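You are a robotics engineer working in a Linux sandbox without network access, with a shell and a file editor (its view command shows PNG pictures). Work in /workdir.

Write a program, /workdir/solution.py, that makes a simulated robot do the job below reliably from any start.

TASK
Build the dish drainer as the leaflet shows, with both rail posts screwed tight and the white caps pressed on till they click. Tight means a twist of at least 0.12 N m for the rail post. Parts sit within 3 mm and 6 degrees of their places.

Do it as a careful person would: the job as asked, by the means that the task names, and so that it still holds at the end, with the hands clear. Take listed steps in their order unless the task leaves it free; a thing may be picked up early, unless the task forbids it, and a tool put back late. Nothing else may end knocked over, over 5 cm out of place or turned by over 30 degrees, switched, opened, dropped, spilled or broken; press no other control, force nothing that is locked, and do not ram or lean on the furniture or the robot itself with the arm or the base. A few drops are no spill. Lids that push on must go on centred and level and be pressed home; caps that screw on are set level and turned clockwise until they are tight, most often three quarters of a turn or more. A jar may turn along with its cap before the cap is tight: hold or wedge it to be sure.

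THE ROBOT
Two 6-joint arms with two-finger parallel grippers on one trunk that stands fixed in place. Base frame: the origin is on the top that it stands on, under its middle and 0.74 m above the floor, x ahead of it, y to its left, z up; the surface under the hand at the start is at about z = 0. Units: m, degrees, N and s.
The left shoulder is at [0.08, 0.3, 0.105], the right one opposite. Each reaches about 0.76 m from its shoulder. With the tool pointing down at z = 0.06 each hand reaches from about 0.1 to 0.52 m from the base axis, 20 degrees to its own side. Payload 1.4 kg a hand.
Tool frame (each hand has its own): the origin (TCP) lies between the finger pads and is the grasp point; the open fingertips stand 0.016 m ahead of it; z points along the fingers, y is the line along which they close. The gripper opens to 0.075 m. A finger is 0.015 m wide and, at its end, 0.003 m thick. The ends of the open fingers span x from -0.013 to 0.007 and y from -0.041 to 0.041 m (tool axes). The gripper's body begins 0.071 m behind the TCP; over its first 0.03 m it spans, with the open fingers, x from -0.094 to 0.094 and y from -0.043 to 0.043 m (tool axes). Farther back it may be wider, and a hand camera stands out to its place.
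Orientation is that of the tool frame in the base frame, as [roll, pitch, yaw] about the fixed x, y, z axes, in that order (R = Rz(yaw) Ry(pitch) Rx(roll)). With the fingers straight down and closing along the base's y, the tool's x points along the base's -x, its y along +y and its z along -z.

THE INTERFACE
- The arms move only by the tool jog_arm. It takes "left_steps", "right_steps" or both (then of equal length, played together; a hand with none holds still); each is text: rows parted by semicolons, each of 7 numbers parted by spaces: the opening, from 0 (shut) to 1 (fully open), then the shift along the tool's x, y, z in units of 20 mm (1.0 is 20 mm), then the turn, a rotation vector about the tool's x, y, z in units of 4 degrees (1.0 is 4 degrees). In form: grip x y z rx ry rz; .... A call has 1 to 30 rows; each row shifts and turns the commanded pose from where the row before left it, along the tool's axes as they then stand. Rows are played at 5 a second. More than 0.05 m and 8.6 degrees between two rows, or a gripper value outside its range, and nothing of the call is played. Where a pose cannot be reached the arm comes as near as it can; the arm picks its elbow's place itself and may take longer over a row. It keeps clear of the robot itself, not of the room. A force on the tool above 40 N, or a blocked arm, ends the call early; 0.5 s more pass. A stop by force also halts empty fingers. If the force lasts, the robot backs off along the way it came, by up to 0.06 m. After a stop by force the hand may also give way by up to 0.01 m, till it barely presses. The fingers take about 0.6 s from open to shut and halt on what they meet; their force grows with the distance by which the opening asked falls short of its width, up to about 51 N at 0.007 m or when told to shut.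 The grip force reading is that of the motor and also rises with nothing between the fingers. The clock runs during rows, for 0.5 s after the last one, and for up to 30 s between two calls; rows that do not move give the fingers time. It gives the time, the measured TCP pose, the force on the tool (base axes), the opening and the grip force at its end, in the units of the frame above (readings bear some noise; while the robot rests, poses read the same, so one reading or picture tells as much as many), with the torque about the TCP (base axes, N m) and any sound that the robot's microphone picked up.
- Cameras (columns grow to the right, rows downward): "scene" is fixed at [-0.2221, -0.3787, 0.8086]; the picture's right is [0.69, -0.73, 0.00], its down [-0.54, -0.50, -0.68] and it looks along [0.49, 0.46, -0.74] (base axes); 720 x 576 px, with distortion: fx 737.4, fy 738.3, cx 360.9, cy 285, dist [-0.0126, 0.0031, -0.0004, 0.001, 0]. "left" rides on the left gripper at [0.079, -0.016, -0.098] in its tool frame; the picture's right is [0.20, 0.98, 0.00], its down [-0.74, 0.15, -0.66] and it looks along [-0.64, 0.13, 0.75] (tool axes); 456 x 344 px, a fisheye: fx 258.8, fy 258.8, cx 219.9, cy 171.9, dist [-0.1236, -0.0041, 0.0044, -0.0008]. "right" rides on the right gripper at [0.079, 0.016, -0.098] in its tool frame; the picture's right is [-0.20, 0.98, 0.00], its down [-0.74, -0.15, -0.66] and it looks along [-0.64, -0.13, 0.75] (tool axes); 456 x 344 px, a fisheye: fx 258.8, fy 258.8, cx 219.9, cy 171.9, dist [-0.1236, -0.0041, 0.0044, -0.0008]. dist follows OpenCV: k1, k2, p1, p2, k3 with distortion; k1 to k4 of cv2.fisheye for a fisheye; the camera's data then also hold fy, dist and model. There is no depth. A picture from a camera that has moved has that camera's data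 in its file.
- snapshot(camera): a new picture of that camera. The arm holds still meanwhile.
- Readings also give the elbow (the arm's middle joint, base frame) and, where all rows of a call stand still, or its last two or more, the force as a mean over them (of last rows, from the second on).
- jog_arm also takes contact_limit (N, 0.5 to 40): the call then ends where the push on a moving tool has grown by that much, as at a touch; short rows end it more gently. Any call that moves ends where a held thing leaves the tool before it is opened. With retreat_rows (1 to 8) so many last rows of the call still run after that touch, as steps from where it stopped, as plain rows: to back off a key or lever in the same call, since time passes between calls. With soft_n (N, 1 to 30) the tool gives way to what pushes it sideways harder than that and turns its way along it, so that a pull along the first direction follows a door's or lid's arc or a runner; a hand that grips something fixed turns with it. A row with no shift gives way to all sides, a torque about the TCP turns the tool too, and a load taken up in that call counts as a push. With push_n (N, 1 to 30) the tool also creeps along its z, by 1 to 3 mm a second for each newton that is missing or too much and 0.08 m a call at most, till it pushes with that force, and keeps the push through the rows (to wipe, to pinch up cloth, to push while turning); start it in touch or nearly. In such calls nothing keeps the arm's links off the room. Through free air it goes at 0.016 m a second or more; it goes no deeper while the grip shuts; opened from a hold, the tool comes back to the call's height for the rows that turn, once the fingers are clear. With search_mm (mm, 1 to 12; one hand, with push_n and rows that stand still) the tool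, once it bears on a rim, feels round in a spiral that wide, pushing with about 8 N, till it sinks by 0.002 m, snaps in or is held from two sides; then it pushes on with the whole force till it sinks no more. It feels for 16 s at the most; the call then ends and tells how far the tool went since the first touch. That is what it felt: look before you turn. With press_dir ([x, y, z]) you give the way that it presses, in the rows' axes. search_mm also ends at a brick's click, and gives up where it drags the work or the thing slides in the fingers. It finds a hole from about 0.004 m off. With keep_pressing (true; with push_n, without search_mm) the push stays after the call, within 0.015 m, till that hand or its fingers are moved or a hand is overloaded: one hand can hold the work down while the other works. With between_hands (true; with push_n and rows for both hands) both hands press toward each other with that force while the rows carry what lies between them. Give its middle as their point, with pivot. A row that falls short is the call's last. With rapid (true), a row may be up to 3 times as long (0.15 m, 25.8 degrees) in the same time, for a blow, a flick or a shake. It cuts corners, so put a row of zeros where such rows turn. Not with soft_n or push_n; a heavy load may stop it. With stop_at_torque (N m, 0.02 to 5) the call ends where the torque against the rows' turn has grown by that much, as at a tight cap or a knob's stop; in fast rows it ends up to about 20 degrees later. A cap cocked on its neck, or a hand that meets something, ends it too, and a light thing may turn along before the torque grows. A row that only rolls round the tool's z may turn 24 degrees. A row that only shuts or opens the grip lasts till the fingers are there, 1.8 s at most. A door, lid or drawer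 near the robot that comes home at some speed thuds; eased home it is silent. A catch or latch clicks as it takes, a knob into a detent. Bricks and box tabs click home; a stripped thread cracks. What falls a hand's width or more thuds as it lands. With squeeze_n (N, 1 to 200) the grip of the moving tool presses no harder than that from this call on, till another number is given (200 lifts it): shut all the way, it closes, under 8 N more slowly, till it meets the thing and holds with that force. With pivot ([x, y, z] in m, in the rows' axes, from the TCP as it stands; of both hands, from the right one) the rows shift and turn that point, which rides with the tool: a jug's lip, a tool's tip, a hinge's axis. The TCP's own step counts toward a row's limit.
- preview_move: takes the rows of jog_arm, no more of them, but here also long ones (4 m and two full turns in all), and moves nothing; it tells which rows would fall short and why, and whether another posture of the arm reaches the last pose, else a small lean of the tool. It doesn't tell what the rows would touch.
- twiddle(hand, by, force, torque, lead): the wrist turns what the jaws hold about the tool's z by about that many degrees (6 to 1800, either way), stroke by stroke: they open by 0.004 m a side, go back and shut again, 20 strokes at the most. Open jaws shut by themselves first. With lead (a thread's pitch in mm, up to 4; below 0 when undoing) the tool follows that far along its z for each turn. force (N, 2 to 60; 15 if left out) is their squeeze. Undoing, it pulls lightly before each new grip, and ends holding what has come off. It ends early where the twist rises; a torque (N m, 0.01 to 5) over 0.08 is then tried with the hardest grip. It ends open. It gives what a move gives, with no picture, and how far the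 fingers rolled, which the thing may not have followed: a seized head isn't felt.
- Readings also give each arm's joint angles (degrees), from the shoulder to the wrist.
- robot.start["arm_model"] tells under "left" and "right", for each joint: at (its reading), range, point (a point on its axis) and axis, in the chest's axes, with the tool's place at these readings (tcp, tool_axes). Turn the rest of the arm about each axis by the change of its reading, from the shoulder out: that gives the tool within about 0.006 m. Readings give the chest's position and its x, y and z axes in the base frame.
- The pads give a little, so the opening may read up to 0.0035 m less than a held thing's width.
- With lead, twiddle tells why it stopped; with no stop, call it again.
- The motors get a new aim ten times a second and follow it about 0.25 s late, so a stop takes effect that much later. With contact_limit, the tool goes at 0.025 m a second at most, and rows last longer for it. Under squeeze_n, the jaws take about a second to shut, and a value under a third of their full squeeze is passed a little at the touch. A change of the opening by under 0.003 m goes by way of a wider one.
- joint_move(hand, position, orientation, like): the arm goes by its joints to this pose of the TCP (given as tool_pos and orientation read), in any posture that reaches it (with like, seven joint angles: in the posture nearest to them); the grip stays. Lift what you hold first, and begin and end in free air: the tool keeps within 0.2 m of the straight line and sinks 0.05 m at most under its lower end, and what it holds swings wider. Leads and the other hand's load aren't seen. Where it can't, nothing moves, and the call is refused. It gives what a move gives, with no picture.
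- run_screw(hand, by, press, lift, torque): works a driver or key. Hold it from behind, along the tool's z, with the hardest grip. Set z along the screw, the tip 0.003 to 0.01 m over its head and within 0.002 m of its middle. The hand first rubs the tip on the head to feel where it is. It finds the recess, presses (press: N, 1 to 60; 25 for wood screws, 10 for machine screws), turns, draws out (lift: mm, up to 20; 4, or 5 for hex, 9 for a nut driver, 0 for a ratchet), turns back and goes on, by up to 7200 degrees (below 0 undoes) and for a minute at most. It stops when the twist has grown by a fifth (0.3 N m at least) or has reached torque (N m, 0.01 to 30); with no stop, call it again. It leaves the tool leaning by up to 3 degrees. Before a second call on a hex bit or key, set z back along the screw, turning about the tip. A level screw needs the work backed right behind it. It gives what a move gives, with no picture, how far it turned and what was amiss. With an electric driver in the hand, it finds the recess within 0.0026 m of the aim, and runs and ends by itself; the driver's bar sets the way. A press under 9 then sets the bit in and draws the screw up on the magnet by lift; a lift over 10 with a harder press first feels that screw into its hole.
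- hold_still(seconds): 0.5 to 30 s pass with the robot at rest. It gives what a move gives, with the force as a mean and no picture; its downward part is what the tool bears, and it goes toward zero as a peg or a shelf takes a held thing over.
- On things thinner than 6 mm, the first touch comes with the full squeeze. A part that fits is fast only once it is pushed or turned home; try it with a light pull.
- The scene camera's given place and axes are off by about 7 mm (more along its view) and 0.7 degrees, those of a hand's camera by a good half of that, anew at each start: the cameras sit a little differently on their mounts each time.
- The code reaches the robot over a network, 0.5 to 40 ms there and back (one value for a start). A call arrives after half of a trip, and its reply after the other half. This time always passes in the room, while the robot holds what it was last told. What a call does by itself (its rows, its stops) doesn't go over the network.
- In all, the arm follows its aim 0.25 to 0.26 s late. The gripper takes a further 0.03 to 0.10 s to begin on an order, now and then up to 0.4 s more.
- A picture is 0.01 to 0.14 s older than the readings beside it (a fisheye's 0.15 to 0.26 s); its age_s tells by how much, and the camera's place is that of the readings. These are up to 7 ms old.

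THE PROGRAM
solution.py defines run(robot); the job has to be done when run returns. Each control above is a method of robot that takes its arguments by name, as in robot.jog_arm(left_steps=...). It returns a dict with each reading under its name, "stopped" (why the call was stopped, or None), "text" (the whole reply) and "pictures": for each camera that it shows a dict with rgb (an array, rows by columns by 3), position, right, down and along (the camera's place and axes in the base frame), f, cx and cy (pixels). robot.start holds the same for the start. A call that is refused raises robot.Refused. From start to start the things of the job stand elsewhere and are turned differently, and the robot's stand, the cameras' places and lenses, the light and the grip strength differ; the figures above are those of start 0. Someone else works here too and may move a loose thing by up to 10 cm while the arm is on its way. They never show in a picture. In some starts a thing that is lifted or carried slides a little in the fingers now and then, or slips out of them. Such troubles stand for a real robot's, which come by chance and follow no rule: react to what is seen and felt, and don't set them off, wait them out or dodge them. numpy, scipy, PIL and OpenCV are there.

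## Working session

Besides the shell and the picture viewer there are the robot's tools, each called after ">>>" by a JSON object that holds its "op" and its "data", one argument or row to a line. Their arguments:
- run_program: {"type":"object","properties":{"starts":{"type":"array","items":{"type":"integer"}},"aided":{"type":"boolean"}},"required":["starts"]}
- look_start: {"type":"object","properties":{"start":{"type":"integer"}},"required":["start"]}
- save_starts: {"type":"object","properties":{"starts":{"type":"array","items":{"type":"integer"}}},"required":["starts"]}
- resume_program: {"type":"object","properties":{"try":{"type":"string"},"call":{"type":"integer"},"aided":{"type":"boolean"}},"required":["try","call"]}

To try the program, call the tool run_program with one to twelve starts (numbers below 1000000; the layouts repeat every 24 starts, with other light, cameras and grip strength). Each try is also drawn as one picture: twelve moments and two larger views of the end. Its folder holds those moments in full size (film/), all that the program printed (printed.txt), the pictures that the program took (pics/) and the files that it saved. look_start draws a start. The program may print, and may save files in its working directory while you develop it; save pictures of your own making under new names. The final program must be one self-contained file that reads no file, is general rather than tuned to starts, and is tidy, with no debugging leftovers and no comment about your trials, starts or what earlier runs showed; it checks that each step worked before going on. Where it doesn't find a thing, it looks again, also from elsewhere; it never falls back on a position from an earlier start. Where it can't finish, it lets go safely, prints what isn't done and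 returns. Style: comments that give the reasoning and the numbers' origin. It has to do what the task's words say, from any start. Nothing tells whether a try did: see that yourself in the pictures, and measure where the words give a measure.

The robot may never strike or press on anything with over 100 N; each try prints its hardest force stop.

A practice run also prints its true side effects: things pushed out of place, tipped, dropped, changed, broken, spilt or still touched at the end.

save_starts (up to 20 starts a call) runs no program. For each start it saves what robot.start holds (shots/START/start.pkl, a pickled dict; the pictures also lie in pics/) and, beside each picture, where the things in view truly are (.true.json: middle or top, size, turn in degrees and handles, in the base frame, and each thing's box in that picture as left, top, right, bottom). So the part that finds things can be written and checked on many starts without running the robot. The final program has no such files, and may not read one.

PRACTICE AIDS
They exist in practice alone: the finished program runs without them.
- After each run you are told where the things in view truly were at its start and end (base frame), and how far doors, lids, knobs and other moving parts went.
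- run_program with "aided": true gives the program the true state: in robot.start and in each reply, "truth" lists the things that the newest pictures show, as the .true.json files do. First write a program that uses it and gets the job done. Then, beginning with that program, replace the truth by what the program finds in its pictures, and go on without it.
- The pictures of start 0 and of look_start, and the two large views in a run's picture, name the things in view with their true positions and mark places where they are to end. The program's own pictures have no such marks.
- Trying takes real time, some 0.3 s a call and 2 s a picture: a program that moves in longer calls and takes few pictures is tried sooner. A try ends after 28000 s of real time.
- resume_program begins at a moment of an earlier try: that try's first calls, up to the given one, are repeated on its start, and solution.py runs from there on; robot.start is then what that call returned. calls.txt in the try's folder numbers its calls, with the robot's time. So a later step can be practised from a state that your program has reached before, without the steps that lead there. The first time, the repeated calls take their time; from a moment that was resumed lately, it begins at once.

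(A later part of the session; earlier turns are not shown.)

```bash
cd /workdir; cat src/80_plan*
```

```text
# ---------------------------------------------------------------- choosing grasps

PAD = np.array([-1, 0, 8]) * MM                                 # the middle of the pads' ends, in tool axes
FINGERTIPS = np.array([(7, 0, 16), (-5, 0, 16), (-56, 0, -43)]) * MM
PLAY = 19 * MM          # how much wider than a part the jaws open; the cup leaves no more
NARROW_PLAY = 10 * MM   # the same where there is no room for that
HOVER = 14 * MM         # how high the fingers, or a part's lower end, wait while the camera looks
# Where a part may be gripped (x and z in mm).
GRIPS = {POST: [(0, z) for z in (97, 82, 67, 52)], CUP: [(0, z) for z in (86, 74, 50, 26)],
         PLATE_PEG: [(0, z) for z in (80, 66, 52)], GLASS_PEG: [(0, z) for z in (119, 102, 85, 68)],
         RAIL: [(x, 10) for x in range(-100, 101, 25)], CAP: [(x, 10) for x in (0, -4.5, 4.5)]}
# The lean with which a part is offered to its hole, and the axis of that lean.
LEANS = {POST: (1, 12 * DEG), PLATE_PEG: (1, 12 * DEG), GLASS_PEG: (1, 12 * DEG), CAP: (1, 12 * DEG),
         CUP: (1, 6 * DEG), RAIL: (0, 10 * DEG)}
STROKE_STEP = 7.5 * DEG
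OPEN_SPOT = np.array([0.16, 0.03])      # between the robot and the base, where both hands have room
SHOVE_OPENING = 8 * MM
GOOD, RELAY_COST = 5.0, 1.0     # a cost that needs no bettering, and the cost of setting a part down on the way
CRAMPED = 11.0                  # the cost of a pick that has no millimetre to spare


def grasps(kind):
    """Tool poses in the part's frame, and their costs.

    A hand that points down presses best. The pads let a part turn at about 0.25 N m, so a short lever is safest.
    A cap is gripped off its middle, near the pads' edges, only where there is no room otherwise.
    """
    pitches = np.arange(-134, 140, 8) if kind in (CUP, CAP) else np.arange(-86, 95, 8)
    rank, pitch = grid(np.arange(len(GRIPS[kind])), pitches * DEG).T
    x, z = np.array(GRIPS[kind])[rank.astype(int)].T * MM
    lever = np.abs(x) * (25 if kind is CAP else 1) + z - z.min()
    return tool_pose(np.stack([x, 0 * x, z], -1), 0, pitch) @ pose(-PAD), 25 * lever + 2 * (pitch - 15 * DEG) ** 2


def twins(part, place):
    """All the poses that are as good as this one for a part."""
    turns = spin(2, np.arange(0, 360, 12 if part.kind.round else 180) * DEG)
    if not part.sense and place[2, 2] < 0.8:
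        turns = np.r_[turns, part.kind.end_over_end @ turns]
    return place @ turns


def clear_above(part, tools):
    """How far these tool poses have to rise for the fingers to hover over a part, and not to put a low one in the shade."""
    return max(part.skin[:, 2].max() + HOVER, 55 * MM * (part.kind is CAP)) - apply(tools, FINGERTIPS)[..., 2].min(-1)


def leaning(kind, share):
    """A lean about the middle of the part's lower end."""
    axis, angle = LEANS[kind]
    return shift(z=kind.low) @ spin(axis, share * angle) @ shift(z=-kind.low)


def drag_of(kind, leant):
    """The level direction in which a leaning part is dragged: toward its lean, or against it if it has the hole."""
    return unit(leant[..., :3, 2] * [1, 1, 0]) * (-1 if kind in (CAP, RAIL) else 1)


# One pick and place: the part's pose to grasp it by, the tool's pose in that frame, the jaws' opening, the pick's cost.
Carry = namedtuple("Carry", "part arm place hold opening cost site")


class Planner:
    """Finds an arm and a grasp that suit both where a part is and where it goes."""

    def __init__(self, world):
        self.world, self.shunned = world, []

    def shun(self, arm, q):
        """Makes a stance that has failed, and those like it, dearer."""
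        self.shunned.append((arm, q))

    def strain(self, arm, tools, opening, ignore=(), margin=MM):
        """A cost for each tool pose that grows as room and joint travel run out; infinite where they have."""
        q = arm.joints_for(tools)
        # A nearly straight elbow needs many degrees for each further millimetre of reach.
        room = np.minimum(arm.room(q), 0.4 * (q[:, 2] - arm.limits[2, 0] - 8 * DEG))
        cost = np.full(len(tools), np.inf)
        able = room > 2.5 * DEG
        if able.any():
            gaps = self.world.gaps(arm, q[able], opening, ignore)
            gaps[:, :-2 * len(FINGER_BALLS)] -= 6 * MM     # only the fingers' place is known to a millimetre or two
            least = gaps.min(1)
            cost[able] = (np.where(least > margin, 10 * np.exp(-least / (3 * MM)), np.inf) + 0.03 * np.exp(-gaps / 0.01).sum(1)
                          + 4 * np.exp(-room[able] / (4 * DEG)) + 0.8 * q[able, 4] ** 2 + 0.1 * q[able, 5] ** 2)
            failures = sum(np.exp(-(sweep(q[able], bad) / 0.04) ** 2) for who, bad in self.shunned if who is arm)
            cost[able] = cost[able] * (1 + failures / 2) + 2 * failures
        return cost

    def worst(self, cost, arm, tools, *terms):
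        """Each cost raised to the strain of a further tool pose; those that are out of the question are skipped."""
        cost, live = cost.copy(), np.isfinite(cost)
        if live.any():
            cost[live] = np.maximum(cost[live], self.strain(arm, tools[live], *terms))
        return cost

    def stances(self, arm, part, site, holds, play=PLAY):
        """For each grasp the best way to take the part (site is the part) or to set it down at a site.

        Gives the costs, the part's poses, and the sides (1 or -1) toward which it has room to lean.
        """
        kind, places = part.kind, twins(part, site.pose)
        # In a tight spot the hand may come at a slant; the jaws then roll a low part square to themselves.
        margin, slant = (-BRUSH, 0.55) if play < PLAY else (MM, 0.2)
        if play < PLAY and kind in (RAIL, CAP):
            rolls = pose(kind.middle) @ spin(0, np.array([0, -16, 16]) * DEG) @ pose(-kind.middle)
            places = (places[:, None] @ rolls).reshape(-1, 4, 4)
        hold, turn = grid(np.arange(len(holds)), np.arange(len(places))).T
        tools, width = places[turn] @ holds[hold], kind.width
        low = np.maximum(site.skin[:, 2].min() + 8 * MM - apply(tools, FINGERTIPS)[..., 2].min(1), 0)
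        cost = np.where((np.abs(tools[:, 2, 1]) < slant) & (tools[:, 2, 2] < 0) & (low < 16 * MM)
                        & (arm.room(arm.solve(tools)) > -5 * DEG), 0, np.inf)
        ignore, side = [] if site is part else [part], np.ones(len(tools))

        def strain(poses, opening, ignore):
            return self.worst(cost, arm, poses, opening, ignore, margin)

        top = clear_above(site, tools)
        for rise in (top, low, (low + top) / 2):
            cost = strain(shift(z=rise) @ tools, width + play, ignore)
        cost = strain(shift(z=low) @ tools, width, [part])
        if site is not part and site.final and kind is POST:
            cost = strain(shift(z=5 * MM) @ places[turn] @ spin(2, -FIRST_TURN) @ holds[hold], width + play, ignore)
        if site is not part and site.depth:
            others, both = [t for t in self.world.around(arm, ignore) if t.kind is not BASE and t is not site.parent], []
            for way in (1, -1):
                leant = shift(z=site.depth + HOVER / 2) @ places @ leaning(kind, way)
                free = self.world.distances(apply(leant, kind.skin()), others, FAR).min(1) > 3 * MM
                # A part follows the soft wrist well when it is drawn toward it, and badly when it is pushed ahead of it.
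                wrist = unit((leant[turn] @ holds[hold] @ inverse(arm.reach) - leant[turn])[:, :3, 3])
                pushed = 5 * np.maximum(-(wrist * drag_of(kind, leant[turn])).sum(1), 0)
                both.append(np.where(free[turn], strain(leant[turn] @ holds[hold], width, ignore) + pushed, np.inf))
            cost, side = np.min(both, 0), 1 - 2 * np.argmin(both, 0)
        # The camera should see the part from just above the place, and its lower end when it is in the hand.
        spot = apply(site.pose, kind.middle)
        rays = (shift(z=top) @ tools @ arm.mount)[:, :3, 3] - spot
        cost = cost + 1.5 * (self.world.depths(spot, unit(rays), self.world.around(arm, [part]), 4 * MM) < norm(rays))
        cost = cost + 15 * tools[:, 2, 1] ** 2
        if site is not part and site.depth:
            ends = unit(apply(inverse(holds @ arm.mount), kind.low * EZ))
            cost = cost + 4 * ramp(np.arccos(ends[hold, 2]), 28 * DEG, 40 * DEG)
            # The aim for a push swings the camera back by up to 4 cm, which the robot refuses near the arm's column.
            camera = (tools @ arm.mount)[:, :3, 3] - arm.foot
            cost = cost + 6 * ramp(norm(camera[:, :2]), 0.16, 0.125) * (camera[:, 2] < 0.18)
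        best = cost.reshape(len(holds), -1).argmin(1) + np.arange(len(holds)) * len(places)
        return cost[best], places[turn[best]], side[best]

    def swing(self, post):
        """The arm and the tool poses, in the post's frame, of the longest clockwise stroke that has room."""
        holds, best = grasps(POST)[0], (0, None, None)
        holds = holds[:len(holds) // len(GRIPS[POST])]
        turns = spin(2, -np.arange(0, 2 * np.pi, STROKE_STEP))
        for arm in self.world.arms:
            for hold in holds:
                tools = post.pose @ turns @ hold
                strain = np.max([self.strain(arm, shift(z=rise) @ tools, POST.width + PLAY, [post])
                                 for rise in (0, clear_above(post, tools))], 0)
                for first in np.flatnonzero(strain < 4):
                    stroke = np.roll(np.arange(len(turns)), -first)[:25]
                    stroke = stroke[np.cumprod(strain[stroke] < 4) > 0]
                    # The more the hand points down, the more it turns by its wrist alone, and the less it shoves.
                    worth = len(stroke) * (1 - 0.5 * abs(hold[0, 2])) - strain[stroke].mean()
                    if worth > best[0] and len(stroke) > 4:
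                        best = worth, arm, turns[stroke] @ hold
        if not best[1]:
            raise Setback("there is no room to turn the post")
        return best[1:]

    def relays(self, part):
        """Places where a part can be left to be taken anew: free holes that it stands in, or free spots of the table."""
        world, kind = self.world, part.kind
        places = [Site(kind, base.pose @ pose(HOLES[k]), base, -POST.low)
                  for base in world.of(BASE) for k in (*FRONT_ROW, *BACK_ROW) if kind is POST]
        places.sort(key=lambda site: norm(site.middle[:2]))
        places += [site for holder in world.of(*SLOTS) for site in sites(holder) if site.kind is kind and part.sense >= 0]
        spots = world.random.uniform([0.12, -0.22, -np.pi], [0.32, 0.28, np.pi], (300, 3))
        # A cup or a cap that has fallen over is righted by quarter turns, and may first have to be laid another way round.
        rests = [rest for rest in kind.rests() if -0.5 < rest[2, 2] - part.pose[2, 2] < 1.5 or kind in RODS]
        places += [Site(kind, flat_pose(*spot) @ rests[k % len(rests)]) for k, spot in enumerate(spots)]

        def free(site):
            others = [thing for thing in world.things if thing not in (part, world.table, site.parent)]
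            return world.distances(site.skin, others, FAR).min() > 15 * MM and norm(site.middle - part.middle) > 0.01

        return islice(filter(free, places), 60)

    def choose(self, parts, goal):
        """The cheapest carry that brings one of the parts to the goal, or to a place from which it can get there; or None."""
        kind, arms, offers, starts = goal.kind, self.world.arms, [], {}
        holds, liking = grasps(kind)
        held = parts[0].parent in arms
        if held:
            holds, liking = np.r_[[inverse(parts[0].local)], holds], np.r_[0, liking]
        ends = {arm: liking + self.stances(arm, parts[0], goal, holds)[0] for arm in arms}

        def offer(start, site, onward):
            (part, arm, play), (costs, places) = start, starts[start]
            k = (costs + onward).argmin()
            offers.append(((costs + onward)[k], Carry(part, arm, places[k], holds[k], kind.width + play, costs[k], site)))

        def best():
            return min(offers, key=lambda each: each[0])

        for play, part in product((PLAY, NARROW_PLAY), parts):
            for arm in arms:
                if held:
                    costs, places = np.where((np.arange(len(holds)) == 0) & (arm.held is part), 0, np.inf), [None] * len(holds)
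                else:
                    costs, places, _ = self.stances(arm, part, part, holds, play)
                starts[part, arm, play] = costs + 1.5 * (play < PLAY), places
                offer((part, arm, play), goal, ends[arm] if part.sense >= 0 else np.inf)
            if best()[0] < GOOD:
                break
        part = min(starts, key=lambda start: (starts[start][0] + liking).min())[0]
        able = [start for start in starts if start[0] is part and np.isfinite(starts[start][0]).any()]
        if best()[0] > GOOD and able:
            for count, site in enumerate(self.relays(part)):
                there = again = {arm: self.stances(arm, part, site, holds)[0] for arm in arms}
                if part.sense < 0:
                    again = {arm: self.stances(arm, part, site, kind.end_over_end @ holds)[0] for arm in arms}
                rest = RELAY_COST * (1 if site.depth else 3) + min((again[arm] + ends[arm]).min() for arm in arms)
                for start in able:
                    offer(start, site, (liking if site.depth else np.minimum(liking, 3)) + there[start[1]] + rest)
                if best()[0] < GOOD + RELAY_COST + 0.5 * count:
                    break
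        self.cost = best()[0]  # trace
        if np.isinf(best()[0]): trace('no plan', [round(float(s[0].min()), 1) for s in starts.values()], [round(float(e.min()), 1) for e in ends.values()])  # trace
        return best()[1] if np.isfinite(best()[0]) else None

    def shove(self, part):
        """The arm and the tool poses that push a part toward the open with the fingertips, or topple a rail that is on edge."""
        world, skin, others, offers = self.world, part.skin, [t for t in self.world.things if t is not part], []
        on_edge = part.kind is RAIL and abs(part.pose[2, 1]) > 0.7
        room = np.minimum(world.distances(skin, others, FAR), 4 * MM) - 2 * MM
        # The fingers push flat on or with both their edges, since a corner would slip round the part.
        quarter, pitch, slant = grid(range(0, 360, 90), range(-60, 41, 10), range(-50, 51, 10)).T * DEG
        hands = tool_pose(np.zeros(3), quarter, pitch) @ spin(0, slant) @ pose(-FINGERTIPS[:2].mean(0))
        hands = shift(z=6 * MM * np.abs(hands[:, 2, :2]).sum(1)) @ hands
        spots = (apply(part.pose, RAIL.middle + np.outer([0, -0.05, 0.05, -0.1, 0.1], EX)) + 6 * MM * EZ if on_edge
                 else [part.middle - 0.2 * np.ptp(skin[:, 2]) * EZ])
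        for spot, turn, length in product(spots, spin(2, np.arange(0, 360, 12) * DEG), (0.022, 0.05)):
            way = turn[:3, 0]
            ends = np.r_[spot[:2], 0.055] + np.outer([0, length], way)
            free = np.minimum(world.distances(ends, others, 0.055), world.distances(ends, world.cores, 0.1) - GUARD)
            gain, = np.diff(2 * free - norm(ends[:, :2] - OPEN_SPOT))
            swept = world.distances(skin + np.outer([0.3, 0.6, 1], length * way)[:, None], others, FAR)
            if (abs(way @ part.pose[:3, 2]) > 0.95 if on_edge else gain > 0.1 * length) and (swept > room).all():
                behind = (world.distances(spot - np.outer(np.arange(0, 0.14, MM), way), [part], FAR) < 16 * MM).sum() * MM
                starts = pose(spot - behind * way) @ turn @ hands
                paths = np.array([shift(z=share * clear_above(part, starts)) @ starts for share in (1, 0.5, 0)]
                                 + [pose(share * (length + 8 * MM) * way) @ starts for share in (0.5, 1)])
                for arm in world.arms:
                    cost = np.zeros(len(hands))
                    for stage in (2, 4, 0, 1, 3):
                        cost = self.worst(cost, arm, paths[stage], SHOVE_OPENING, [part] * (stage > 2), 0)
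                    offers += [(cost[k] - 80 * gain, arm, paths[:, k]) for k in np.flatnonzero(np.isfinite(cost))]
        cost, arm, path = min(offers, key=lambda offer: offer[0], default=(0, None, None))  # trace
        if arm: trace('shove', part.kind.name, len(offers), arm.side, cost, path[2][:3, 3] * 1000, path[4][:3, 3] * 1000, path[2][2, :3])  # trace
        return min(offers, key=lambda offer: offer[0], default=(0, None, None))[1:]
```

```bash
cd /workdir; cat src/85_fit*
```

```text
# ---------------------------------------------------------------- fitting parts

# A leaning end catches in its hole from 0 to 10 mm short of it, and up to 2 mm beside it.
# Where it lands, try by try (mm along and across the drag):
LANDINGS = [(-5, 0), (-8, 0), (-6, 1.5), (-6, -1.5), (-2, 0), (-11, 0)]
PAD_TORQUE = 0.125          # N m; half of what turns a part between the pads
PEG_SWAY = 7.0              # mm; how far the top of a glass peg gives way in its loose hole
PUSHES = (6.0, 15.0, 22.0)  # N; most parts sink under the first, and a cap clicks at about 12 N
MAX_BEND = 10 * DEG         # the farthest that a push may take a joint's aim from the joint
SCREW_SQUEEZE = 42.0        # N; the pads slip round a post at about 0.3 N m then, which is tight and spares the thread
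TIGHT = 0.14                # N m beyond the wrist's own friction; the task asks for 0.12
SEATED = 2.2 * MM           # the task allows 3 mm, and the pictures tell a height to within 1 mm


def squared(local):
    """The nearest pose, in tool axes, at which a part lies centred and flat between the pads."""
    across = local[:3, :3] @ unit(local[1, :3] * [1, 1, 0])
    local = pose(PAD) @ nudge(np.r_[0, 0, 0, np.cross(across, EY)]) @ pose(-PAD) @ local
    return shift(y=-local[1, 3]) @ local


class Fitter:
    """The hand work: taking a part, easing it into its place, and making it fast."""

    def __init__(self, world, eyes, survey, planner):
        self.world, self.eyes, self.survey, self.planner = world, eyes, survey, planner

    def take(self, carry):
        """Grips a part; tells False, before touching it, if it has to be planned for anew."""
        part, arm, kind = carry.part, carry.arm, carry.part.kind
        planned = carry.place @ carry.hold
        grasp = inverse(part.pose) @ planned
        self.world.go(arm, arm.joints_for(shift(z=clear_above(part, planned)) @ planned), carry.opening)
        if not self.survey.sight(part, [self.eyes.look(arm)]) > STILL_THERE:
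            self.survey.doubt(part)
        tool = part.pose @ grasp
        if norm((tool - planned)[:3, 3]) > 9 * MM:
            return False
        spare = apply(tool, FINGERTIPS)[:, 2].min() - part.skin[:, 2].min()
        # A low part leaves no room for an error in height, so the fingertips go on till they touch what it lies on.
        rises = np.r_[np.arange(clear_above(part, tool), 14 * MM, -7 * MM), np.array([11, 8, 6, 5]) * MM]
        arm.settle(arm.joints_for(shift(z=rises + max(-spare, 0)) @ tool), PAD)
        arm.move(arm.joints_for(shift(z=np.linspace(4 * MM + max(-spare, 0), -(spare + 2 * MM) * (spare < 8 * MM), 4)) @ tool))
        trace('  at', apply(inverse(arm.pose), tool[:3, 3]) * 1000, 'tips', (apply(arm.pose, FINGERTIPS)[:, 2].min() - part.skin[:, 2].min()) * 1000, arm.force)
        arm.grip(0.0, squeeze_n=200)
        trace('  gripped', arm.width * 1000, arm.reply[arm.side + '_gripper_force'])
        if not arm.grips(kind):
            self.survey.doubted.append(part)
            self.survey.missed.append(part.middle)
            raise Setback(f"the {kind.name} is not between the fingers")
        # The jaws centre the part and square it to their pads.
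        local = inverse(arm.pose) @ tool
        local = pose(local[:3, 3] * [1, 0, 1]) @ spin(1, turn_of(local)[1]) @ inverse(carry.hold)
        part.put(arm.pose @ local, arm)
        arm.held = part
        return True

    def shove(self, part):
        """Pushes a part that cannot be gripped as it lies, and has it looked for afterward; tells False if it cannot."""
        (arm, path), before = self.planner.shove(part), part.middle
        self.survey.missed.append(before)
        if not arm:
            return False
        hover, _, start, _, end = path
        self.world.go(arm, arm.joints_for(hover), SHOVE_OPENING)
        self.survey.sight(part, [self.eyes.look(arm)])
        amends = np.clip((part.middle - before) * [1, 1, 0], -4 * MM, 4 * MM)
        arm.settle(arm.joints_for(pose(amends + np.linspace(hover - start, 0, 9)[:, :3, 3]) @ start), PAD)
        self.survey.lose(part)
        arm.move(arm.joints_for(pose(amends + np.outer(np.r_[np.linspace(0, 1, 20), 0.95, 0.9], (end - start)[:3, 3])) @ start))
        return True

    def see_held(self, arm, view):
        """Finds how far the part has slid or turned between the pads; the farther, the clearer the picture must be.

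        The camera sits to one side of the jaws, so the knowledge that they centre the part also tells its distance.
        """
        part, kind, tool = arm.held, arm.held.kind, arm.pose
        expected, trials = tool @ squared(part.local), []
        along = expected[:3, 2 if kind.round else 0]
        frame = pose(apply(tool, PAD), np.c_[along, np.cross(tool[:3, 1], along), tool[:3, 1]])

        def moved(x):
            return frame @ nudge(x) @ inverse(frame)

        # Shifts along the part, sideways on the pads and toward one pad, then turns about these.
        spread = np.array([1.3 * MM, 1.2 * MM, 0.2 * MM, 0.1 * DEG, 0.2 * DEG, 1.2 * DEG])
        if kind is CAP:
            spread[[0, 1, 2, 5]] = MM, 2 * MM, 0.12 * MM, 0.3 * DEG    # it was gripped with the fingertips on the table, and has no lever
        slides = grid(np.linspace(-1, 1, 41) * min(kind.half.max() / 2, 25 * MM), np.arange(-8, 9, 2) * MM, [0])
        for turn in [0] if kind is CAP else np.arange(-36, 37, 1.5) * DEG:
            shifts = apply(spin(2, turn), slides)
            rarity = np.log1p((slides / spread[:3]) ** 2).sum(1) + np.log1p((turn / spread[5]) ** 2)
            outline = kind.outline(moved([0, 0, 0, 0, 0, turn]) @ expected, view.eye)
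            scores = contrast(view, outline, shifts @ frame[:3, :3].T, None) - (1.5 if kind is CAP else 0.8) * rarity
            trials.append((scores.max(), np.r_[shifts[scores.argmax()], 0, 0, turn]))
        start = max(trials, key=lambda trial: trial[0])[1]
        outline = placed(inverse(moved(start)), kind.outline(moved(start) @ expected, view.eye))
        x, _, hits = fit_edges(view, lambda x: placed(moved(x), outline), np.hypot(spread, start), None, (2, 1.5), start)
        trace('  held', hits.sum() / (len(hits) + 3), (apply(moved(x) @ expected, part.kind.low * EZ) - apply(expected, part.kind.low * EZ)) @ frame[:3, :3] * 1000, x[3:] / DEG)
        part.put(moved(x) @ expected if hits.sum() > 0.4 * len(hits) + 2 else expected, arm)

    def approach(self, arm, site, way):
        """Brings the held part over its place, and looks at both. way(place, side) gives the part's pose there."""
        part = arm.held
        (cost,), (place,), (side,) = self.planner.stances(arm, part, site, inverse(part.local)[None])
        if np.isinf(cost):
            raise Setback(f"the {part.kind.name} cannot be placed as it is held")
        turn = inverse(site.pose) @ place
        self.world.go(arm, arm.joints_for(way(place, side) @ inverse(part.local)))
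        view = self.eyes.look(arm)
        if site.parent and self.survey.sight(site.parent, [view]) < STILL_THERE:
            self.survey.doubt(site.parent)
        # The dark holes behind the part's end look much like that end, so their rims are blanked out.
        for hole in sites(site.parent) if site.parent else []:
            if hole.kind not in (CAP, RAIL):
                rim = circle(hole.kind.solids[-1].half[0] + 0.4 * MM, 24, hole.kind.low + hole.depth)
                cv2.polylines(view.open, [np.round(view.project(apply(hole.pose, rim))).astype(np.int32)], True, 0, 2)
        self.see_held(arm, view)
        return site.pose @ turn, side

    def set_down(self, arm, site):
        """Lowers the held part onto the table till it rests there."""
        place = self.approach(arm, site, lambda place, _: shift(z=HOVER) @ place)[0]
        rises = np.array([11, 8, 5, 2, 0, -2, -3]) * MM
        arm.move(arm.joints_for(shift(z=rises) @ place @ inverse(arm.held.local)))

    def offer(self, arm, site, landing):
        """Starts the held part in its place; tells whether it went in.

        Holes have no lead-in and the arm is good to a millimetre or two only. So the part lands leaning, short of
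        its place, is dragged till its low edge catches, and is stood up there with a little wiggle.
        """
        part, kind = arm.held, arm.held.kind

        def axes(place, side):
            """Along the drag, across it, and up."""
            toward = drag_of(kind, place @ leaning(kind, side))
            return np.array([toward, np.cross(EZ, toward), EZ])

        def poses(place, side, rows):
            """Rows give the lower end's way along the drag and height over the rim in mm, and the share of the lean."""
            return np.array([pose([way, landing[1], height + site.depth / MM] @ axes(place, side) * MM)
                             @ place @ leaning(kind, side * share) for way, height, share in rows])

        stance = self.approach(arm, site, lambda *stance: poses(*stance, [(landing[0], HOVER / MM, 1)])[0])
        self.eyes.calibration.loosen(1.5 * MM)
        frame, end = axes(*stance), apply(part.local, kind.low * EZ)

        def path(rows):
            return arm.joints_for(poses(*stance, rows) @ inverse(part.local))

        def move(rows, forces=np.zeros(3), still=0):
            """Gives where the lower end has got to, in mm."""
            arm.move(path(rows), forces=forces @ frame, point=end, still=still)
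            gap = frame @ (apply(arm.pose, end) - apply(site.pose, (kind.low + site.depth) * EZ)) / MM
            trace('    end', gap, frame[:2] @ part.pose[:3, 2] / DEG, frame @ arm.force)
            return gap

        give, sway = frame @ arm.give(end) @ frame.T, PEG_SWAY * (kind is CAP)
        trace('  offer side', stance[1], landing, 'give', give[2] * 1000, np.diag(give)[:2] * 1000, 'lever', norm(end - PAD) * 1000, 'K', np.linalg.inv(give)[2] / 1000)
        arm.settle(path([(landing[0], z, 1) for z in (11, 8, 6, 5)]), end)
        landed = move([(landing[0], z, 1) for z in (3, 1, -0.5, -2)])
        ways = np.linspace(min(landed[0], -2), 3 + sway, 5 + int((max(-landed[0], 0) + sway) / 2))[1:]
        # The holders are so light that they slide under a newton or so.
        pull = np.clip(PAD_TORQUE / norm(end - PAD), 1.3, 2.0) if site.parent.kind is BASE else 0.7
        drag = pull * np.minimum(0.5 + 0.25 * np.arange(len(ways)), 1)
        # The wrist is soft, and the line from it to the end is stiff. That turns a push along the drag, or an aim
        # beyond where the end has caught, into a rise; the downward force has to outweigh both.
        lift = np.linalg.inv(give)[2, 0] * np.maximum(ways + 2 - sway, 0) * MM
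        down = np.clip(np.maximum((drag * give[2, 0] + 3.5 * MM) / give[2, 2], 1.1 * pull + lift), 1.1 * pull, 6)
        steer = np.clip((landing[1] - landed[1]) / max(-landed[0], 3), -0.4, 0.4)
        across = steer * drag + 0.3 * (-1) ** np.arange(len(ways))
        dragged = move([(way, landed[2] - 1, 1) for way in ways], np.c_[drag, across, -down], 1)
        if dragged[0] > 9 + 1.5 * sway and dragged[2] > landed[2] - 2:
            return False
        depth, lean = landed[2] - np.arange(3, 10), np.maximum(np.linspace(0.8, -0.4, 7), 0)
        wiggle = np.c_[[0.8, 0.8, 0.8, 0.6, 0.4, 0, 0], [0.4, -0.4] * 3 + [0]] * pull
        stood = move(np.c_[(1 + sway) * (lean > 0.1), depth, lean], np.c_[wiggle, np.full(7, -max(down[-1], 2 * pull, 2.5))])
        # Even beside its hole, the end's middle comes down by the height of its low edge.
        sunk = max(landed[2], -0.5) - stood[2] - kind.half[1] * LEANS[kind][1] / MM
        return sunk > 3.5 and (kind is CUP or norm(stood[:2]) < 14)

    def press(self, arm, site):
        """Pushes the started part home along its axis, so that the loose base is not shoved; tells whether it is in."""
        part, kind = arm.held, arm.held.kind
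        point = apply(part.local, kind.low * EZ)
        start, rounds = apply(arm.pose, point), np.r_[circle(1, 3), -circle(1, 3), np.zeros((3, 3))]

        def height():
            return (part.pose - site.pose)[2, 3]

        for count, push in enumerate(PUSHES):
            # A cap takes its swaying peg back upright. The others go straight down from where their hole has led them.
            end = apply(arm.pose, point)
            home = np.r_[site.pose[:2, 3] if kind is CAP else end[:2], end[2] - max(height(), MM)]
            ends = end + np.outer([0.4, 0.7] + [1] * 7, home - end)
            # A little sideways force that goes round, and then some rocking, frees a part that has jammed askew.
            turns = Rotation.from_rotvec(np.cross(part.pose[:3, 2], EZ) + 2 * DEG * count * rounds).as_matrix()
            push = min(push, MAX_BEND / np.abs(arm.rates(arm.q, point)[2] / STIFFNESS).max())
            forces = np.outer(np.r_[np.linspace(4, push, 4), [push] * 4, push / 2], -EZ) + rounds
            path = arm.joints_for(pose(ends, turns) @ pose(-end) @ arm.pose)
            arm.move(np.r_[path, path[-1:]], forces=np.r_[forces, [-2 * EZ]], point=point)
            trace('  pressed', push, (part.pose - site.pose)[:3, 3] * 1000, part.pose[:2, 2] / DEG, arm.force, self.clicked())
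            if kind is not CAP and norm((apply(arm.pose, point) - start)[:2]) > 12 * MM + norm((start - site.pose[:3, 3])[:2]):
                return False
            if self.clicked() if kind is CAP else abs(height()) < 2.5 * MM:
                return True
            if height() < (-9 if kind is CAP else 0) * MM:
                break
        if kind is CAP and abs(height()) < 4 * MM:
            # Only a peg's top holds a cap, so one that goes home without a click speaks for the peg being upside down.
            peg = min(self.world.of(GLASS_PEG), key=lambda each: norm(each.middle - site.middle))
            peg.sense = max(peg.sense - 1, -1)
            if peg.sense < 0:
                peg.fitted = False
                raise Setback("the cap does not click on this end of the glass peg")
        return abs(height()) < 7 * MM and kind is not CAP

    def clicked(self):
        """Whether a click has been heard since the last part was fitted."""
        return any(arm.clicked for arm in self.world.arms)

    @staticmethod
    def caught(arm):
        """Whether the held rod's lower end is in a hole. Its height does not prove that, as it may have slid in the jaws.

        Light pushes from side to side move an end that stands beside its hole by 9 mm or more, else by half of that at most.
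        """
        part, rest, reached = arm.held, np.tile(arm.q, (3, 1)), []
        for push in (1.3, -1.3, 0):
            arm.move(rest, forces=push * arm.pose[:3, 1] - 0.5 * EZ, point=part.local[:3, 3])
            reached.append(apply(part.pose, part.kind.low * EZ))
        trace('  wiggled', part.kind.name, norm(reached[0] - reached[1]) * 1000)
        return norm(reached[0] - reached[1]) < 7 * MM

    def start_thread(self, arm, site):
        """Turns the post a little under a push, after which it stands by itself; tells whether it is low enough for that."""
        post, turns = arm.held, spin(2, -np.arange(STROKE_STEP, FIRST_TURN + DEG, STROKE_STEP))
        place, stud = shift(z=THREAD) @ site.pose @ spin(2, yaw_of(inverse(site.pose) @ post.pose)), post.local[:3, 3]
        arm.move(arm.joints_for(place @ turns @ inverse(post.local)), forces=-PUSHES[0] * EZ, point=stud, still=1)
        trace('  started', (post.pose - site.pose)[:3, 3] * 1000, arm.force)
        return (post.pose - site.pose)[2, 3] < THREAD + 5 * MM

    def fasten(self, arm, site):
        """Makes a started part safe to let go of; tells whether it is."""
        kind = arm.held.kind
        home = self.start_thread(arm, site) if kind is POST and site.final else self.press(arm, site)
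        return home and (kind not in RODS or not site.final or self.caught(arm))

    def place(self, arm, site):
        """Puts the held part in a place and lets go of it. If it will not go in, it is put down to be taken anew."""
        part = arm.held
        if not site.depth:
            self.set_down(arm, site)
        elif not (site.has(part) and self.fasten(arm, site)):
            if not any(self.offer(arm, site, landing) and self.fasten(arm, site) for landing in LANDINGS):
                self.planner.shun(arm, arm.q)
                if site.final:
                    self.put_down(arm)
                raise Setback(f"the {part.kind.name} does not go into its place")
        arm.grip(part.kind.width + PLAY)
        part.put(site.pose @ part.kind.end_over_end if part.sense < 0 else site.pose, site.parent)
        part.sense, arm.held = abs(part.sense), None

    def put_down(self, arm):
        part, hold = arm.held, inverse(arm.held.local)[None]
        self.place(arm, min(self.planner.relays(part), key=lambda site: self.planner.stances(arm, part, site, hold)[0][0]))

    def screw(self, post):
        """Turns the started post clockwise, stroke by stroke, till it is down and two strokes running find it tight."""
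        (arm, stroke), opening = self.planner.swing(post), POST.width + PLAY
        trace('  stroke', arm.side, len(stroke), np.arcsin(norm(stroke[0][:2, 2])) / DEG)
        self.world.go(arm, arm.joints_for(post.pose @ stroke[0]), opening)
        friction, tight = 0.08, 0
        # The thread takes about four turns.
        for count in range(int(2400 * DEG / ((len(stroke) - 1) * STROKE_STEP))):
            self.eyes.calibration.loosen(1.5 * MM)
            view = self.eyes.look(arm)
            if self.survey.sight_base(view) < STILL_THERE:
                self.survey.doubt(post.parent)
            if tight >= (5 if self.height(post, [view]) > SEATED else 2):
                return
            path = arm.joints_for(post.pose @ stroke)
            arm.grip(0.0, squeeze_n=SCREW_SQUEEZE)
            if not arm.grips(POST):
                self.survey.doubted.append(post)
                raise Setback("the post is not between the fingers")
            arm.move(path[1:], forces=-(2.0 if count else 5.0) * EZ, point=inverse(stroke[0])[:3, 3])
            tight = tight + 1 if arm.twist > friction + TIGHT else 0
            trace('  turned', arm.twist, friction, arm.force, (arm.pose - post.pose @ stroke[-1])[:3, 3] * 1000, arm.reply.get('heard'))
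            arm.grip(opening)
            arm.move(path[-2::-1], still=1)
            # The way back, with open jaws, shows the wrist's own friction.
            friction = (friction + max(-arm.twist, 0.06)) / 2
        raise Setback("the post does not get tight")

    def height(self, part, views):
        """How far the worst point of a part on the base is above its place; not a number if the pictures do not show it."""
        frame = pose(part.pose[:3, 3], np.c_[EZ, EX, EY])
        spread = np.array([6 * MM, 0.3 * MM, 0.3 * MM, 0.3 * DEG, DEG, DEG])
        place, support = self.eyes.fit(part, views, (7 * MM, 0.1 * MM), spread, True, frame, 6 * MM)
        trace('  seated', support, (place - part.pose)[:3, 3] * 1000, place[:2, 2] / DEG)
        return (apply(place, part.kind.skin()) - part.skin)[:, 2].max() if support > 0.55 else np.nan

    def confirm(self, arm, part):
        """Checks that a part sits in its place: a cap by its click, the others by two pictures, or by more."""
        if part.kind is CAP:
            if not self.clicked():
                raise Setback("the cap has not clicked")
            return
        views = [self.eyes.look(arm)]
        self.world.rise(arm)
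        for look in (lambda: [self.eyes.look(arm)], lambda: self.eyes.tour(part.skin[::5], 3)):
            views += look()
            self.survey.sight(part.parent, views[-3:])
            height = self.height(part, views)
            # A height that stays when the part has been pressed again is the pictures' error.
            if -2 * SEATED < height < min(SEATED + MM * self.survey.vouched.count(part), 2 * SEATED):
                return
        part.put(shift(z=np.nan_to_num(height)) @ part.pose, part.parent)
        self.survey.doubted.append(part)
        raise Setback(f"the {part.kind.name} is not seen to sit in its place")
```

```bash
cd /workdir; cat src/60_world* src/90_job*
```

```text
# ---------------------------------------------------------------- the room, and ways through it

# Friction and lag leave a travelling hand up to about a centimetre off its path.
CLEARANCE = 18 * MM
FAR, GUARD = 40 * MM, 44 * MM
BRUSH = 3 * MM      # by how much a finger may brush a neighbour aside in a tight spot
# About how far the hand's outer parts go when a joint turns by a radian.
JOINT_SWEEP = np.array([0.35, 0.35, 0.3, 0.22, 0.18, 0.1])


def sweep(a, b):
    return norm((a - b) * JOINT_SWEEP)


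def wall(y):
    return obstacle(shift(y=y + 0.5), 0, 2000, 3000, 1000)


class World:
    """All that is known to be in the room, and how to move the arms among it."""

    def __init__(self, robot):
        self.arms = [Arm(robot, side) for side in ("left", "right")]
        self.random, self.latest = np.random.default_rng(0), (None, None)
        self.table = obstacle(pose(), -100, 0, 3000, 3000)
        # The robot's own fixed parts: a mast that leans back between the arms, and each arm's foot and plate.
        mast = shift(z=0.1) @ spin(1, -27 * DEG)
        self.things = [self.table, obstacle(pose(), 0, 120, 110), obstacle(mast, 0, 700, 96)]
        for arm in self.arms:
            self.things += [obstacle(pose(arm.foot), 0, 130, 100), obstacle(pose(arm.foot), 0, 6, 74, 204)]
        # The robot refuses to aim a hand, as it reads it, within GUARD of these cores (mapped with preview_move).
        self.cores = [obstacle(pose(), 30, 45, 20)] + [obstacle(pose(arm.foot), *sizes) for arm in self.arms
                                                       for sizes in ((41, 41, 6, 152), (94, 106, 34))]
        # Space that the arms keep out of until they have looked: all that is lower than the tallest part,
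        # the far side where the leaflet stands, and all to the left of where the left arm starts.
        self.unseen = [obstacle(pose(), 0, 165, 3000, 3000),
                       obstacle(shift(x=0.39) @ spin(1, LEAFLET_LEAN) @ shift(x=0.2), 0, 300, 400, 3000), wall(0.39)]

    def of(self, *kinds):
        return [thing for thing in self.things if thing.kind in kinds]

    def add(self, thing):
        self.things.append(thing)
        return thing

    @contextmanager
    def without(self, *things):
        """Takes things out of the room for a while, so that they hide nothing."""
        everything, self.things = self.things, [thing for thing in self.things if thing not in things]
        yield
        self.things = everything

    def other(self, arm):
        return self.arms[1 - self.arms.index(arm)]

    def distances(self, points, things, within):
        """The distance from each point to the nearest of these things, or about `within` if that is less."""
        flat = points.reshape(-1, 3)
        x, y, z = np.ascontiguousarray(flat.T)
        least, most, nearest = flat.min(0), flat.max(0), np.full(len(flat), within)
        for thing in things:
            T = thing.pose
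            for solid in thing.kind.solids:
                middle, half = apply(T, solid.middle), np.abs(T[:3, :3]) @ solid.half + within
                if (middle - half < most).all() and (middle + half > least).all():
                    near = np.flatnonzero((np.abs(z - middle[2]) < half[2]) & (np.abs(y - middle[1]) < half[1]))
                    near = near[np.abs(x[near] - middle[0]) < half[0]]
                    nearest[near] = np.minimum(nearest[near], solid.distance((flat[near] - T[:3, 3]) @ T[:3, :3]))
        return nearest.reshape(points.shape[:-1])

    def around(self, arm, ignore=()):
        """What an arm must keep off. One arm works at a time, and the other is parked meanwhile."""
        things = [thing for thing in self.things if thing is not arm.held and thing not in ignore]
        return things + self.unseen + limbs(self.other(arm))

    def gaps(self, arm, q, opening, ignore=()):
        """The free space round each of the arm's balls, for each row of joint angles."""
        centres, radii = arm.balls(q, opening)
        gaps = self.distances(centres, self.around(arm, ignore), LINK_RADIUS + FAR)
        shoulder, *_, tool = arm.frames(q)
        hand = apply(tool @ inverse(arm.true_pose(q)), centres[:, LINK_BALLS:])
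        upper = apply(inverse(shoulder), hand)
        upper[..., 2] -= np.clip(upper[..., 2], 0, arm.lengths[0])
        upper = norm(upper) - LINK_RADIUS
        upper[:, 1:1 + len(HAND_BALLS)] -= 12 * MM
        guard = self.distances(hand, self.cores, GUARD + LINK_RADIUS + FAR) - GUARD
        gaps[:, LINK_BALLS:] = np.min([gaps[:, LINK_BALLS:], upper, guard], 0)
        return np.minimum(gaps - radii, FAR)

    def clearance(self, arm, q):
        """The least free space round the arm and what it holds."""
        gaps = self.gaps(arm, q, max(arm.width, arm.opening)).min(1)
        if arm.held:
            skin = apply(arm.true_pose(q) @ arm.held.local, arm.held.kind.skin())
            gaps = np.minimum(gaps, self.distances(skin, self.around(arm), FAR).min(1))
        return gaps

    def depths(self, eye, rays, things, swell=0.0):
        """How far each ray runs till it meets one of these things."""
        depths = np.full(rays.shape[:-1], np.inf)
        for thing in things:
            T = thing.pose
            for solid in thing.kind.solids:
                depths = np.minimum(depths, solid.entry((eye - T[:3, 3]) @ T[:3, :3], rays @ T[:3, :3], swell))
        return depths

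    def settled(self, kind, rest, place):
        """The pose in which a part rests on what is under this place: flat, or across the edge of something low."""
        middle = apply(place, kind.middle)
        place = flat_pose(*middle[:2], yaw_of(place @ inverse(rest))) @ rest
        middle, skin = apply(place, kind.middle), apply(place, kind.skin(5 * MM))
        skin, heights = skin[skin[:, 2] < 1.5 * MM], np.arange(0, 0.05, MM)
        inside = self.distances(skin * [1, 1, 0] + np.outer(heights - MM / 2, EZ)[:, None], self.things, MM) < 0
        ground = np.zeros(len(skin))
        for height, solid in zip(heights, inside):
            ground[solid & (height - ground < kind.width)] = height     # it lies under what leaves room for it
        along, slopes = place[:3, 2 if kind.round else 0], np.linspace(-0.5, 0.5, 101)
        rises = (ground - np.outer(slopes, (skin - middle)[:, :2] @ along[:2])).max(1)
        best = (rises + 3 * MM * np.abs(slopes)).argmin()
        return pose(middle) @ nudge(np.r_[rises[best] * EZ, slopes[best] * np.cross(along, EZ)]) @ pose(-middle) @ place

    def shaft(self, arm, q):
        """The way straight up from these joints to where there is room, and the clearance along it."""
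        rises = np.arange(0, 0.15, 0.005)
        path = arm.joints_for(shift(z=rises[1:]) @ arm.true_pose(q))
        path = np.r_[[q], path[np.cumprod(arm.room(path) > 2 * DEG) > 0]]
        guard = self.gaps(arm, path, max(arm.width, arm.opening), self.things).min(1)
        path = path[np.cumprod(guard > min(guard[0], -BRUSH) - MM) > 0]
        gaps = np.maximum(self.clearance(arm, path), 0)
        free = np.cumprod(gaps > np.minimum(np.maximum.accumulate(gaps), 5 * MM) - 2 * MM)
        count = 1 + np.where(free, np.minimum(gaps, CLEARANCE) - 0.02 * rises[:len(gaps)], -1).argmax()
        return path[:count], gaps[:count]

    def crawl(self, arm, q, count):
        """A way out of a tight place: of many small steps, always the one that leads to most room and toward parking."""
        path, step = [q], np.zeros(6)
        while len(path) < count and sweep(path[-1], PARKED) > 0.02:
            steps = unit(2 * step + self.random.normal(size=(80, 6)))
            q = np.clip(path[-1] + 8 * MM * steps / JOINT_SWEEP, *(arm.limits + [2 * DEG, -2 * DEG]).T)
            best = (self.clearance(arm, q) - 0.2 * sweep(q, PARKED)).argmax()
            path, step = path + [q[best]], steps[best]
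        return np.array(path), self.clearance(arm, np.array(path))

    def connect(self, arm, ends, count, wanted):
        """A way between two stances that keeps the wanted clearance, and the clearance along it; or None.

        The shortest way over so many random stopovers, most of them higher up, is checked leg by leg;
        a blocked leg is struck out and the search repeated.
        """
        tight = self.clearance(arm, ends)

        def surplus(q, wanted):
            # The ends may be in tight places; from there the demand grows gradually.
            gaps = self.clearance(arm, q)
            return gaps, gaps - np.minimum((tight - 2 * MM + 0.15 * sweep(q[:, None], ends)).min(1), wanted)

        share, size = np.clip(self.random.uniform(-0.4, 1.4, (count, 1)), 0, 1), self.random.uniform(0.15, 1.2, (count, 1))
        stray = size * DEG * self.random.normal([0, -22, 0, 0, 0, 0], [6, 9, 14, 14, 10, 10], (count, 6))
        nodes = np.clip(ends[0] + share * (ends[1] - ends[0]) + stray, *(arm.limits + [4 * DEG, -4 * DEG]).T)
        nodes = np.r_[ends, nodes[surplus(nodes, wanted + 5 * MM)[1] > 0] if count else nodes]
        lengths, legs = sweep(nodes[:, None], nodes) + 0.04, {}
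        for _ in range(1 + count):
            before, chain = dijkstra(lengths, indices=1, return_predecessors=True)[1], [0]
            while before[chain[-1]] >= 0:
                chain.append(before[chain[-1]])
            if len(chain) == 1:
                break
            for i, j in zip(chain, chain[1:]):
                if (i, j) not in legs:
                    q = np.linspace(nodes[i], nodes[j], int(sweep(nodes[i], nodes[j]) / 0.012) + 3)
                    gaps, spare = surplus(q, wanted)
                    if spare.min() < 0:
                        lengths[i, j] = lengths[j, i] = 0
                        break
                    legs[i, j] = q, gaps
            else:
                return join(*[legs[leg] for leg in zip(chain, chain[1:])])
        return None

    def route(self, arm, goal):
        """A free way to the goal, and the clearance along it: a plain one, or one that crawls out of both ends."""
        if np.isnan(goal).any() or self.clearance(arm, goal[None]) < -BRUSH - MM:
            raise Setback(f"there is no room for the {arm.side} hand")
        for count in (0, 60):
            way = self.connect(arm, np.array([arm.q, goal]), count, CLEARANCE)
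            if way:
                return way
        for count, wanted in ((8, CLEARANCE), (20, CLEARANCE), (45, CLEARANCE / 2), (100, CLEARANCE / 3)):
            out, back = self.crawl(arm, arm.q, count), self.crawl(arm, goal, count)
            way = self.connect(arm, np.array([out[0][-1], back[0][-1]]), 60, wanted)
            if way and all(gaps.min() > min(gaps[0] - 2 * MM, wanted) for _, gaps in (out, back)):
                return join(out, way, (back[0][::-1], back[1][::-1]))
        raise Setback(f"there is no free way for the {arm.side} hand")

    @staticmethod
    def paced(arm, q, gaps):
        """Cuts a way into rows that stay under jog_arm's limits, and are shorter where there is little room."""
        T = arm.frames(q)[-1]
        steps = inverse(T[:-1]) @ T[1:]
        rows = np.max([norm(steps[:, :3, 3]) / 0.036, norm(turn_of(steps)) / (7 * DEG),
                       np.abs(np.diff(q, axis=0)).max(1) / (9 * DEG)], 0)
        clock = np.r_[0, np.cumsum(rows / np.clip(0.12 + 1.3 * gaps[1:] / FAR, 0.12, 1))]
        # Half and quarter rows at the ends keep the hand from swinging past its goal.
        times = np.cumsum(np.r_[0.5, np.ones(int(clock[-1])), 0.5, 0.25, 0.1])
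        times *= clock[-1] / times[-1]
        return np.stack([np.interp(times, clock, angles) for angles in q.T], -1)

    def rise(self, arm):
        """Lifts the hand; one that has been held up again and again edges toward more room instead."""
        path, gaps = self.crawl(arm, arm.q, 2 * arm.balks) if arm.balks > 1 else self.shaft(arm, arm.q)
        if len(path) > 1:
            arm.move(self.paced(arm, path, gaps))

    def park(self, arm):
        if sweep(arm.q, PARKED) > 0.02:
            self.rise(arm)
            arm.move(self.paced(arm, *self.route(arm, PARKED)))

    def go(self, arm, goal, opening=None):
        """Brings an arm up, across, and down to rest at the goal; the other one first withdraws."""
        self.latest = arm, goal
        self.rise(arm)
        self.park(self.other(arm))
        arm.anchor()
        arm.opening = arm.opening if arm.held else opening
        path, gaps = self.shaft(arm, goal)
        arm.move(self.paced(arm, *join(self.route(arm, path[-1]), (path[::-1], gaps[::-1]))), still=2)


# ---------------------------------------------------------------- the job

TRIES = 16      # for each step; a regrasp, or a part that is found elsewhere, also takes one


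class Job:
    def __init__(self, robot):
        self.robot, self.world, self.goals = robot, World(robot), []
        for arm in self.world.arms:
            arm.find_mount(robot.start["pictures"][arm.side])
        self.eyes = Eyes(self.world, robot.start["pictures"])
        self.survey, self.planner = Survey(self.world, self.eyes), Planner(self.world)
        self.fitter = Fitter(self.world, self.eyes, self.survey, self.planner)

    def persist(self, step, *arguments):
        """Repeats a step till it tells that it is done; after a setback, it goes on from how things are then."""
        self.planner.shunned, self.survey.vouched, self.survey.missed = [], [], []
        for _ in range(TRIES):
            try:
                self.regroup()
                if step(*arguments):
                    return True
            except (Setback, self.robot.Refused, np.linalg.LinAlgError) as setback:
                trace('SETBACK')
                print(f"Setback: {setback}.")
                self.planner.shun(*self.world.latest)
        return False

    def regroup(self):
        """Frees the hands of what they are not meant to hold, and looks for what has slipped out or is in doubt."""
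        for arm in self.world.arms:
            part = arm.held
            if part and not arm.grips(part.kind):
                print(f"The {part.kind.name} has slipped out of the {arm.side} hand.")
                arm.held = None
                self.survey.lose(part)
            if not arm.held and not arm.opening:
                arm.grip(arm.width + PLAY)
        self.survey.resolve()

    def due(self):
        """The places that have no fitted part, in the leaflet's order."""
        return [goal for goal in self.goals if not any(part.fitted and goal.has(part) for part in self.world.of(goal.kind))]

    def advance(self, goal):
        """Carries a part to the goal, or nearer to it; tells whether it is another goal's turn then."""
        world, fitter = self.world, self.fitter
        if goal is not self.due()[0]:
            return self.withdraw()
        parts = [part for part in world.of(goal.kind) if not part.fitted]
        if not parts:
            self.survey.locate(Thing(goal.kind, goal.pose))
            return False
        # What is in a hand, or on the base but not fitted, comes first; else the parts near the robot do.
        parts.sort(key=lambda part: norm(part.middle[:2] - OPEN_SPOT))
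        parts = ([part for part in parts if part.parent in world.arms]
                 or [part for part in parts if part.parent is goal.parent or world.distances(part.skin, [goal.parent], FAR).min() < 2 * MM]
                 or parts)
        part, arm = parts[0], None
        if not (goal.kind is POST and part.parent is goal.parent and goal.has(part)):
            carry = self.planner.choose(parts, goal)
            if not carry:
                self.rearrange(part)
                return False
            if carry.cost > CRAMPED and len(self.planner.shunned) > 1 and not carry.part.parent and fitter.shove(carry.part):
                return False
            part, arm = carry.part, carry.arm
            trace(goal.kind.name, arm.side, 'pitch', np.arctan2(carry.hold[0, 2], -carry.hold[2, 2]) / DEG, 'cost', self.planner.cost, part.middle * 1000, 'to', carry.site.middle * 1000, 't', arm.reply['clock'])
            if not arm.held and not fitter.take(carry):
                return False
            fitter.place(arm, carry.site)
            if carry.site is not goal:
                return False
        if goal.kind is POST:
            fitter.screw(part)
        else:
            fitter.confirm(arm, part)
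        part.fitted = True
        for arm in world.arms:
            arm.clicked = False
        return True

    def rearrange(self, part):
        """Changes how a part is held or where it lies, since no carry suits it."""
        thing = part.parent or part
        if thing in self.world.arms:
            self.fitter.put_down(thing)
        elif not self.fitter.shove(thing):
            self.survey.lose(part)
            raise Setback(f"the {part.kind.name} is out of reach")

    def withdraw(self):
        """Puts down what is still in a hand, and takes the hands away."""
        for arm in sorted(self.world.arms, key=lambda arm: -sweep(arm.q, PARKED)):
            if arm.held:
                self.fitter.put_down(arm)
            self.world.park(arm)
        return True

    def build(self):
        """Gives the names of the parts that are not fitted."""
        if not self.survey.base and not self.persist(self.survey.first_look):
            return ["all parts"]
        self.goals, latest = sites(self.survey.base), None
        # Each glass peg may have to be turned over, and its cap to be brought again; twice at the most.
        for _ in range(len(self.goals) + 4 * STOCK[GLASS_PEG]):
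            if not self.due():
                break
            goal = self.due()[0]
            checkpoint(self)  # trace
            if latest and (goal.kind is not latest or goal.kind in (POST, CAP)):
                self.persist(self.survey.review)
            if not self.persist(self.advance, goal):
                break
            latest = goal.kind
        return [goal.kind.name for goal in self.due()]


def run(robot):
    job = Job(robot)
    missing = job.build()
    job.persist(job.withdraw)
    print(f"Not fitted: {', '.join(missing)}." if missing else "The dish drainer is built.")
```

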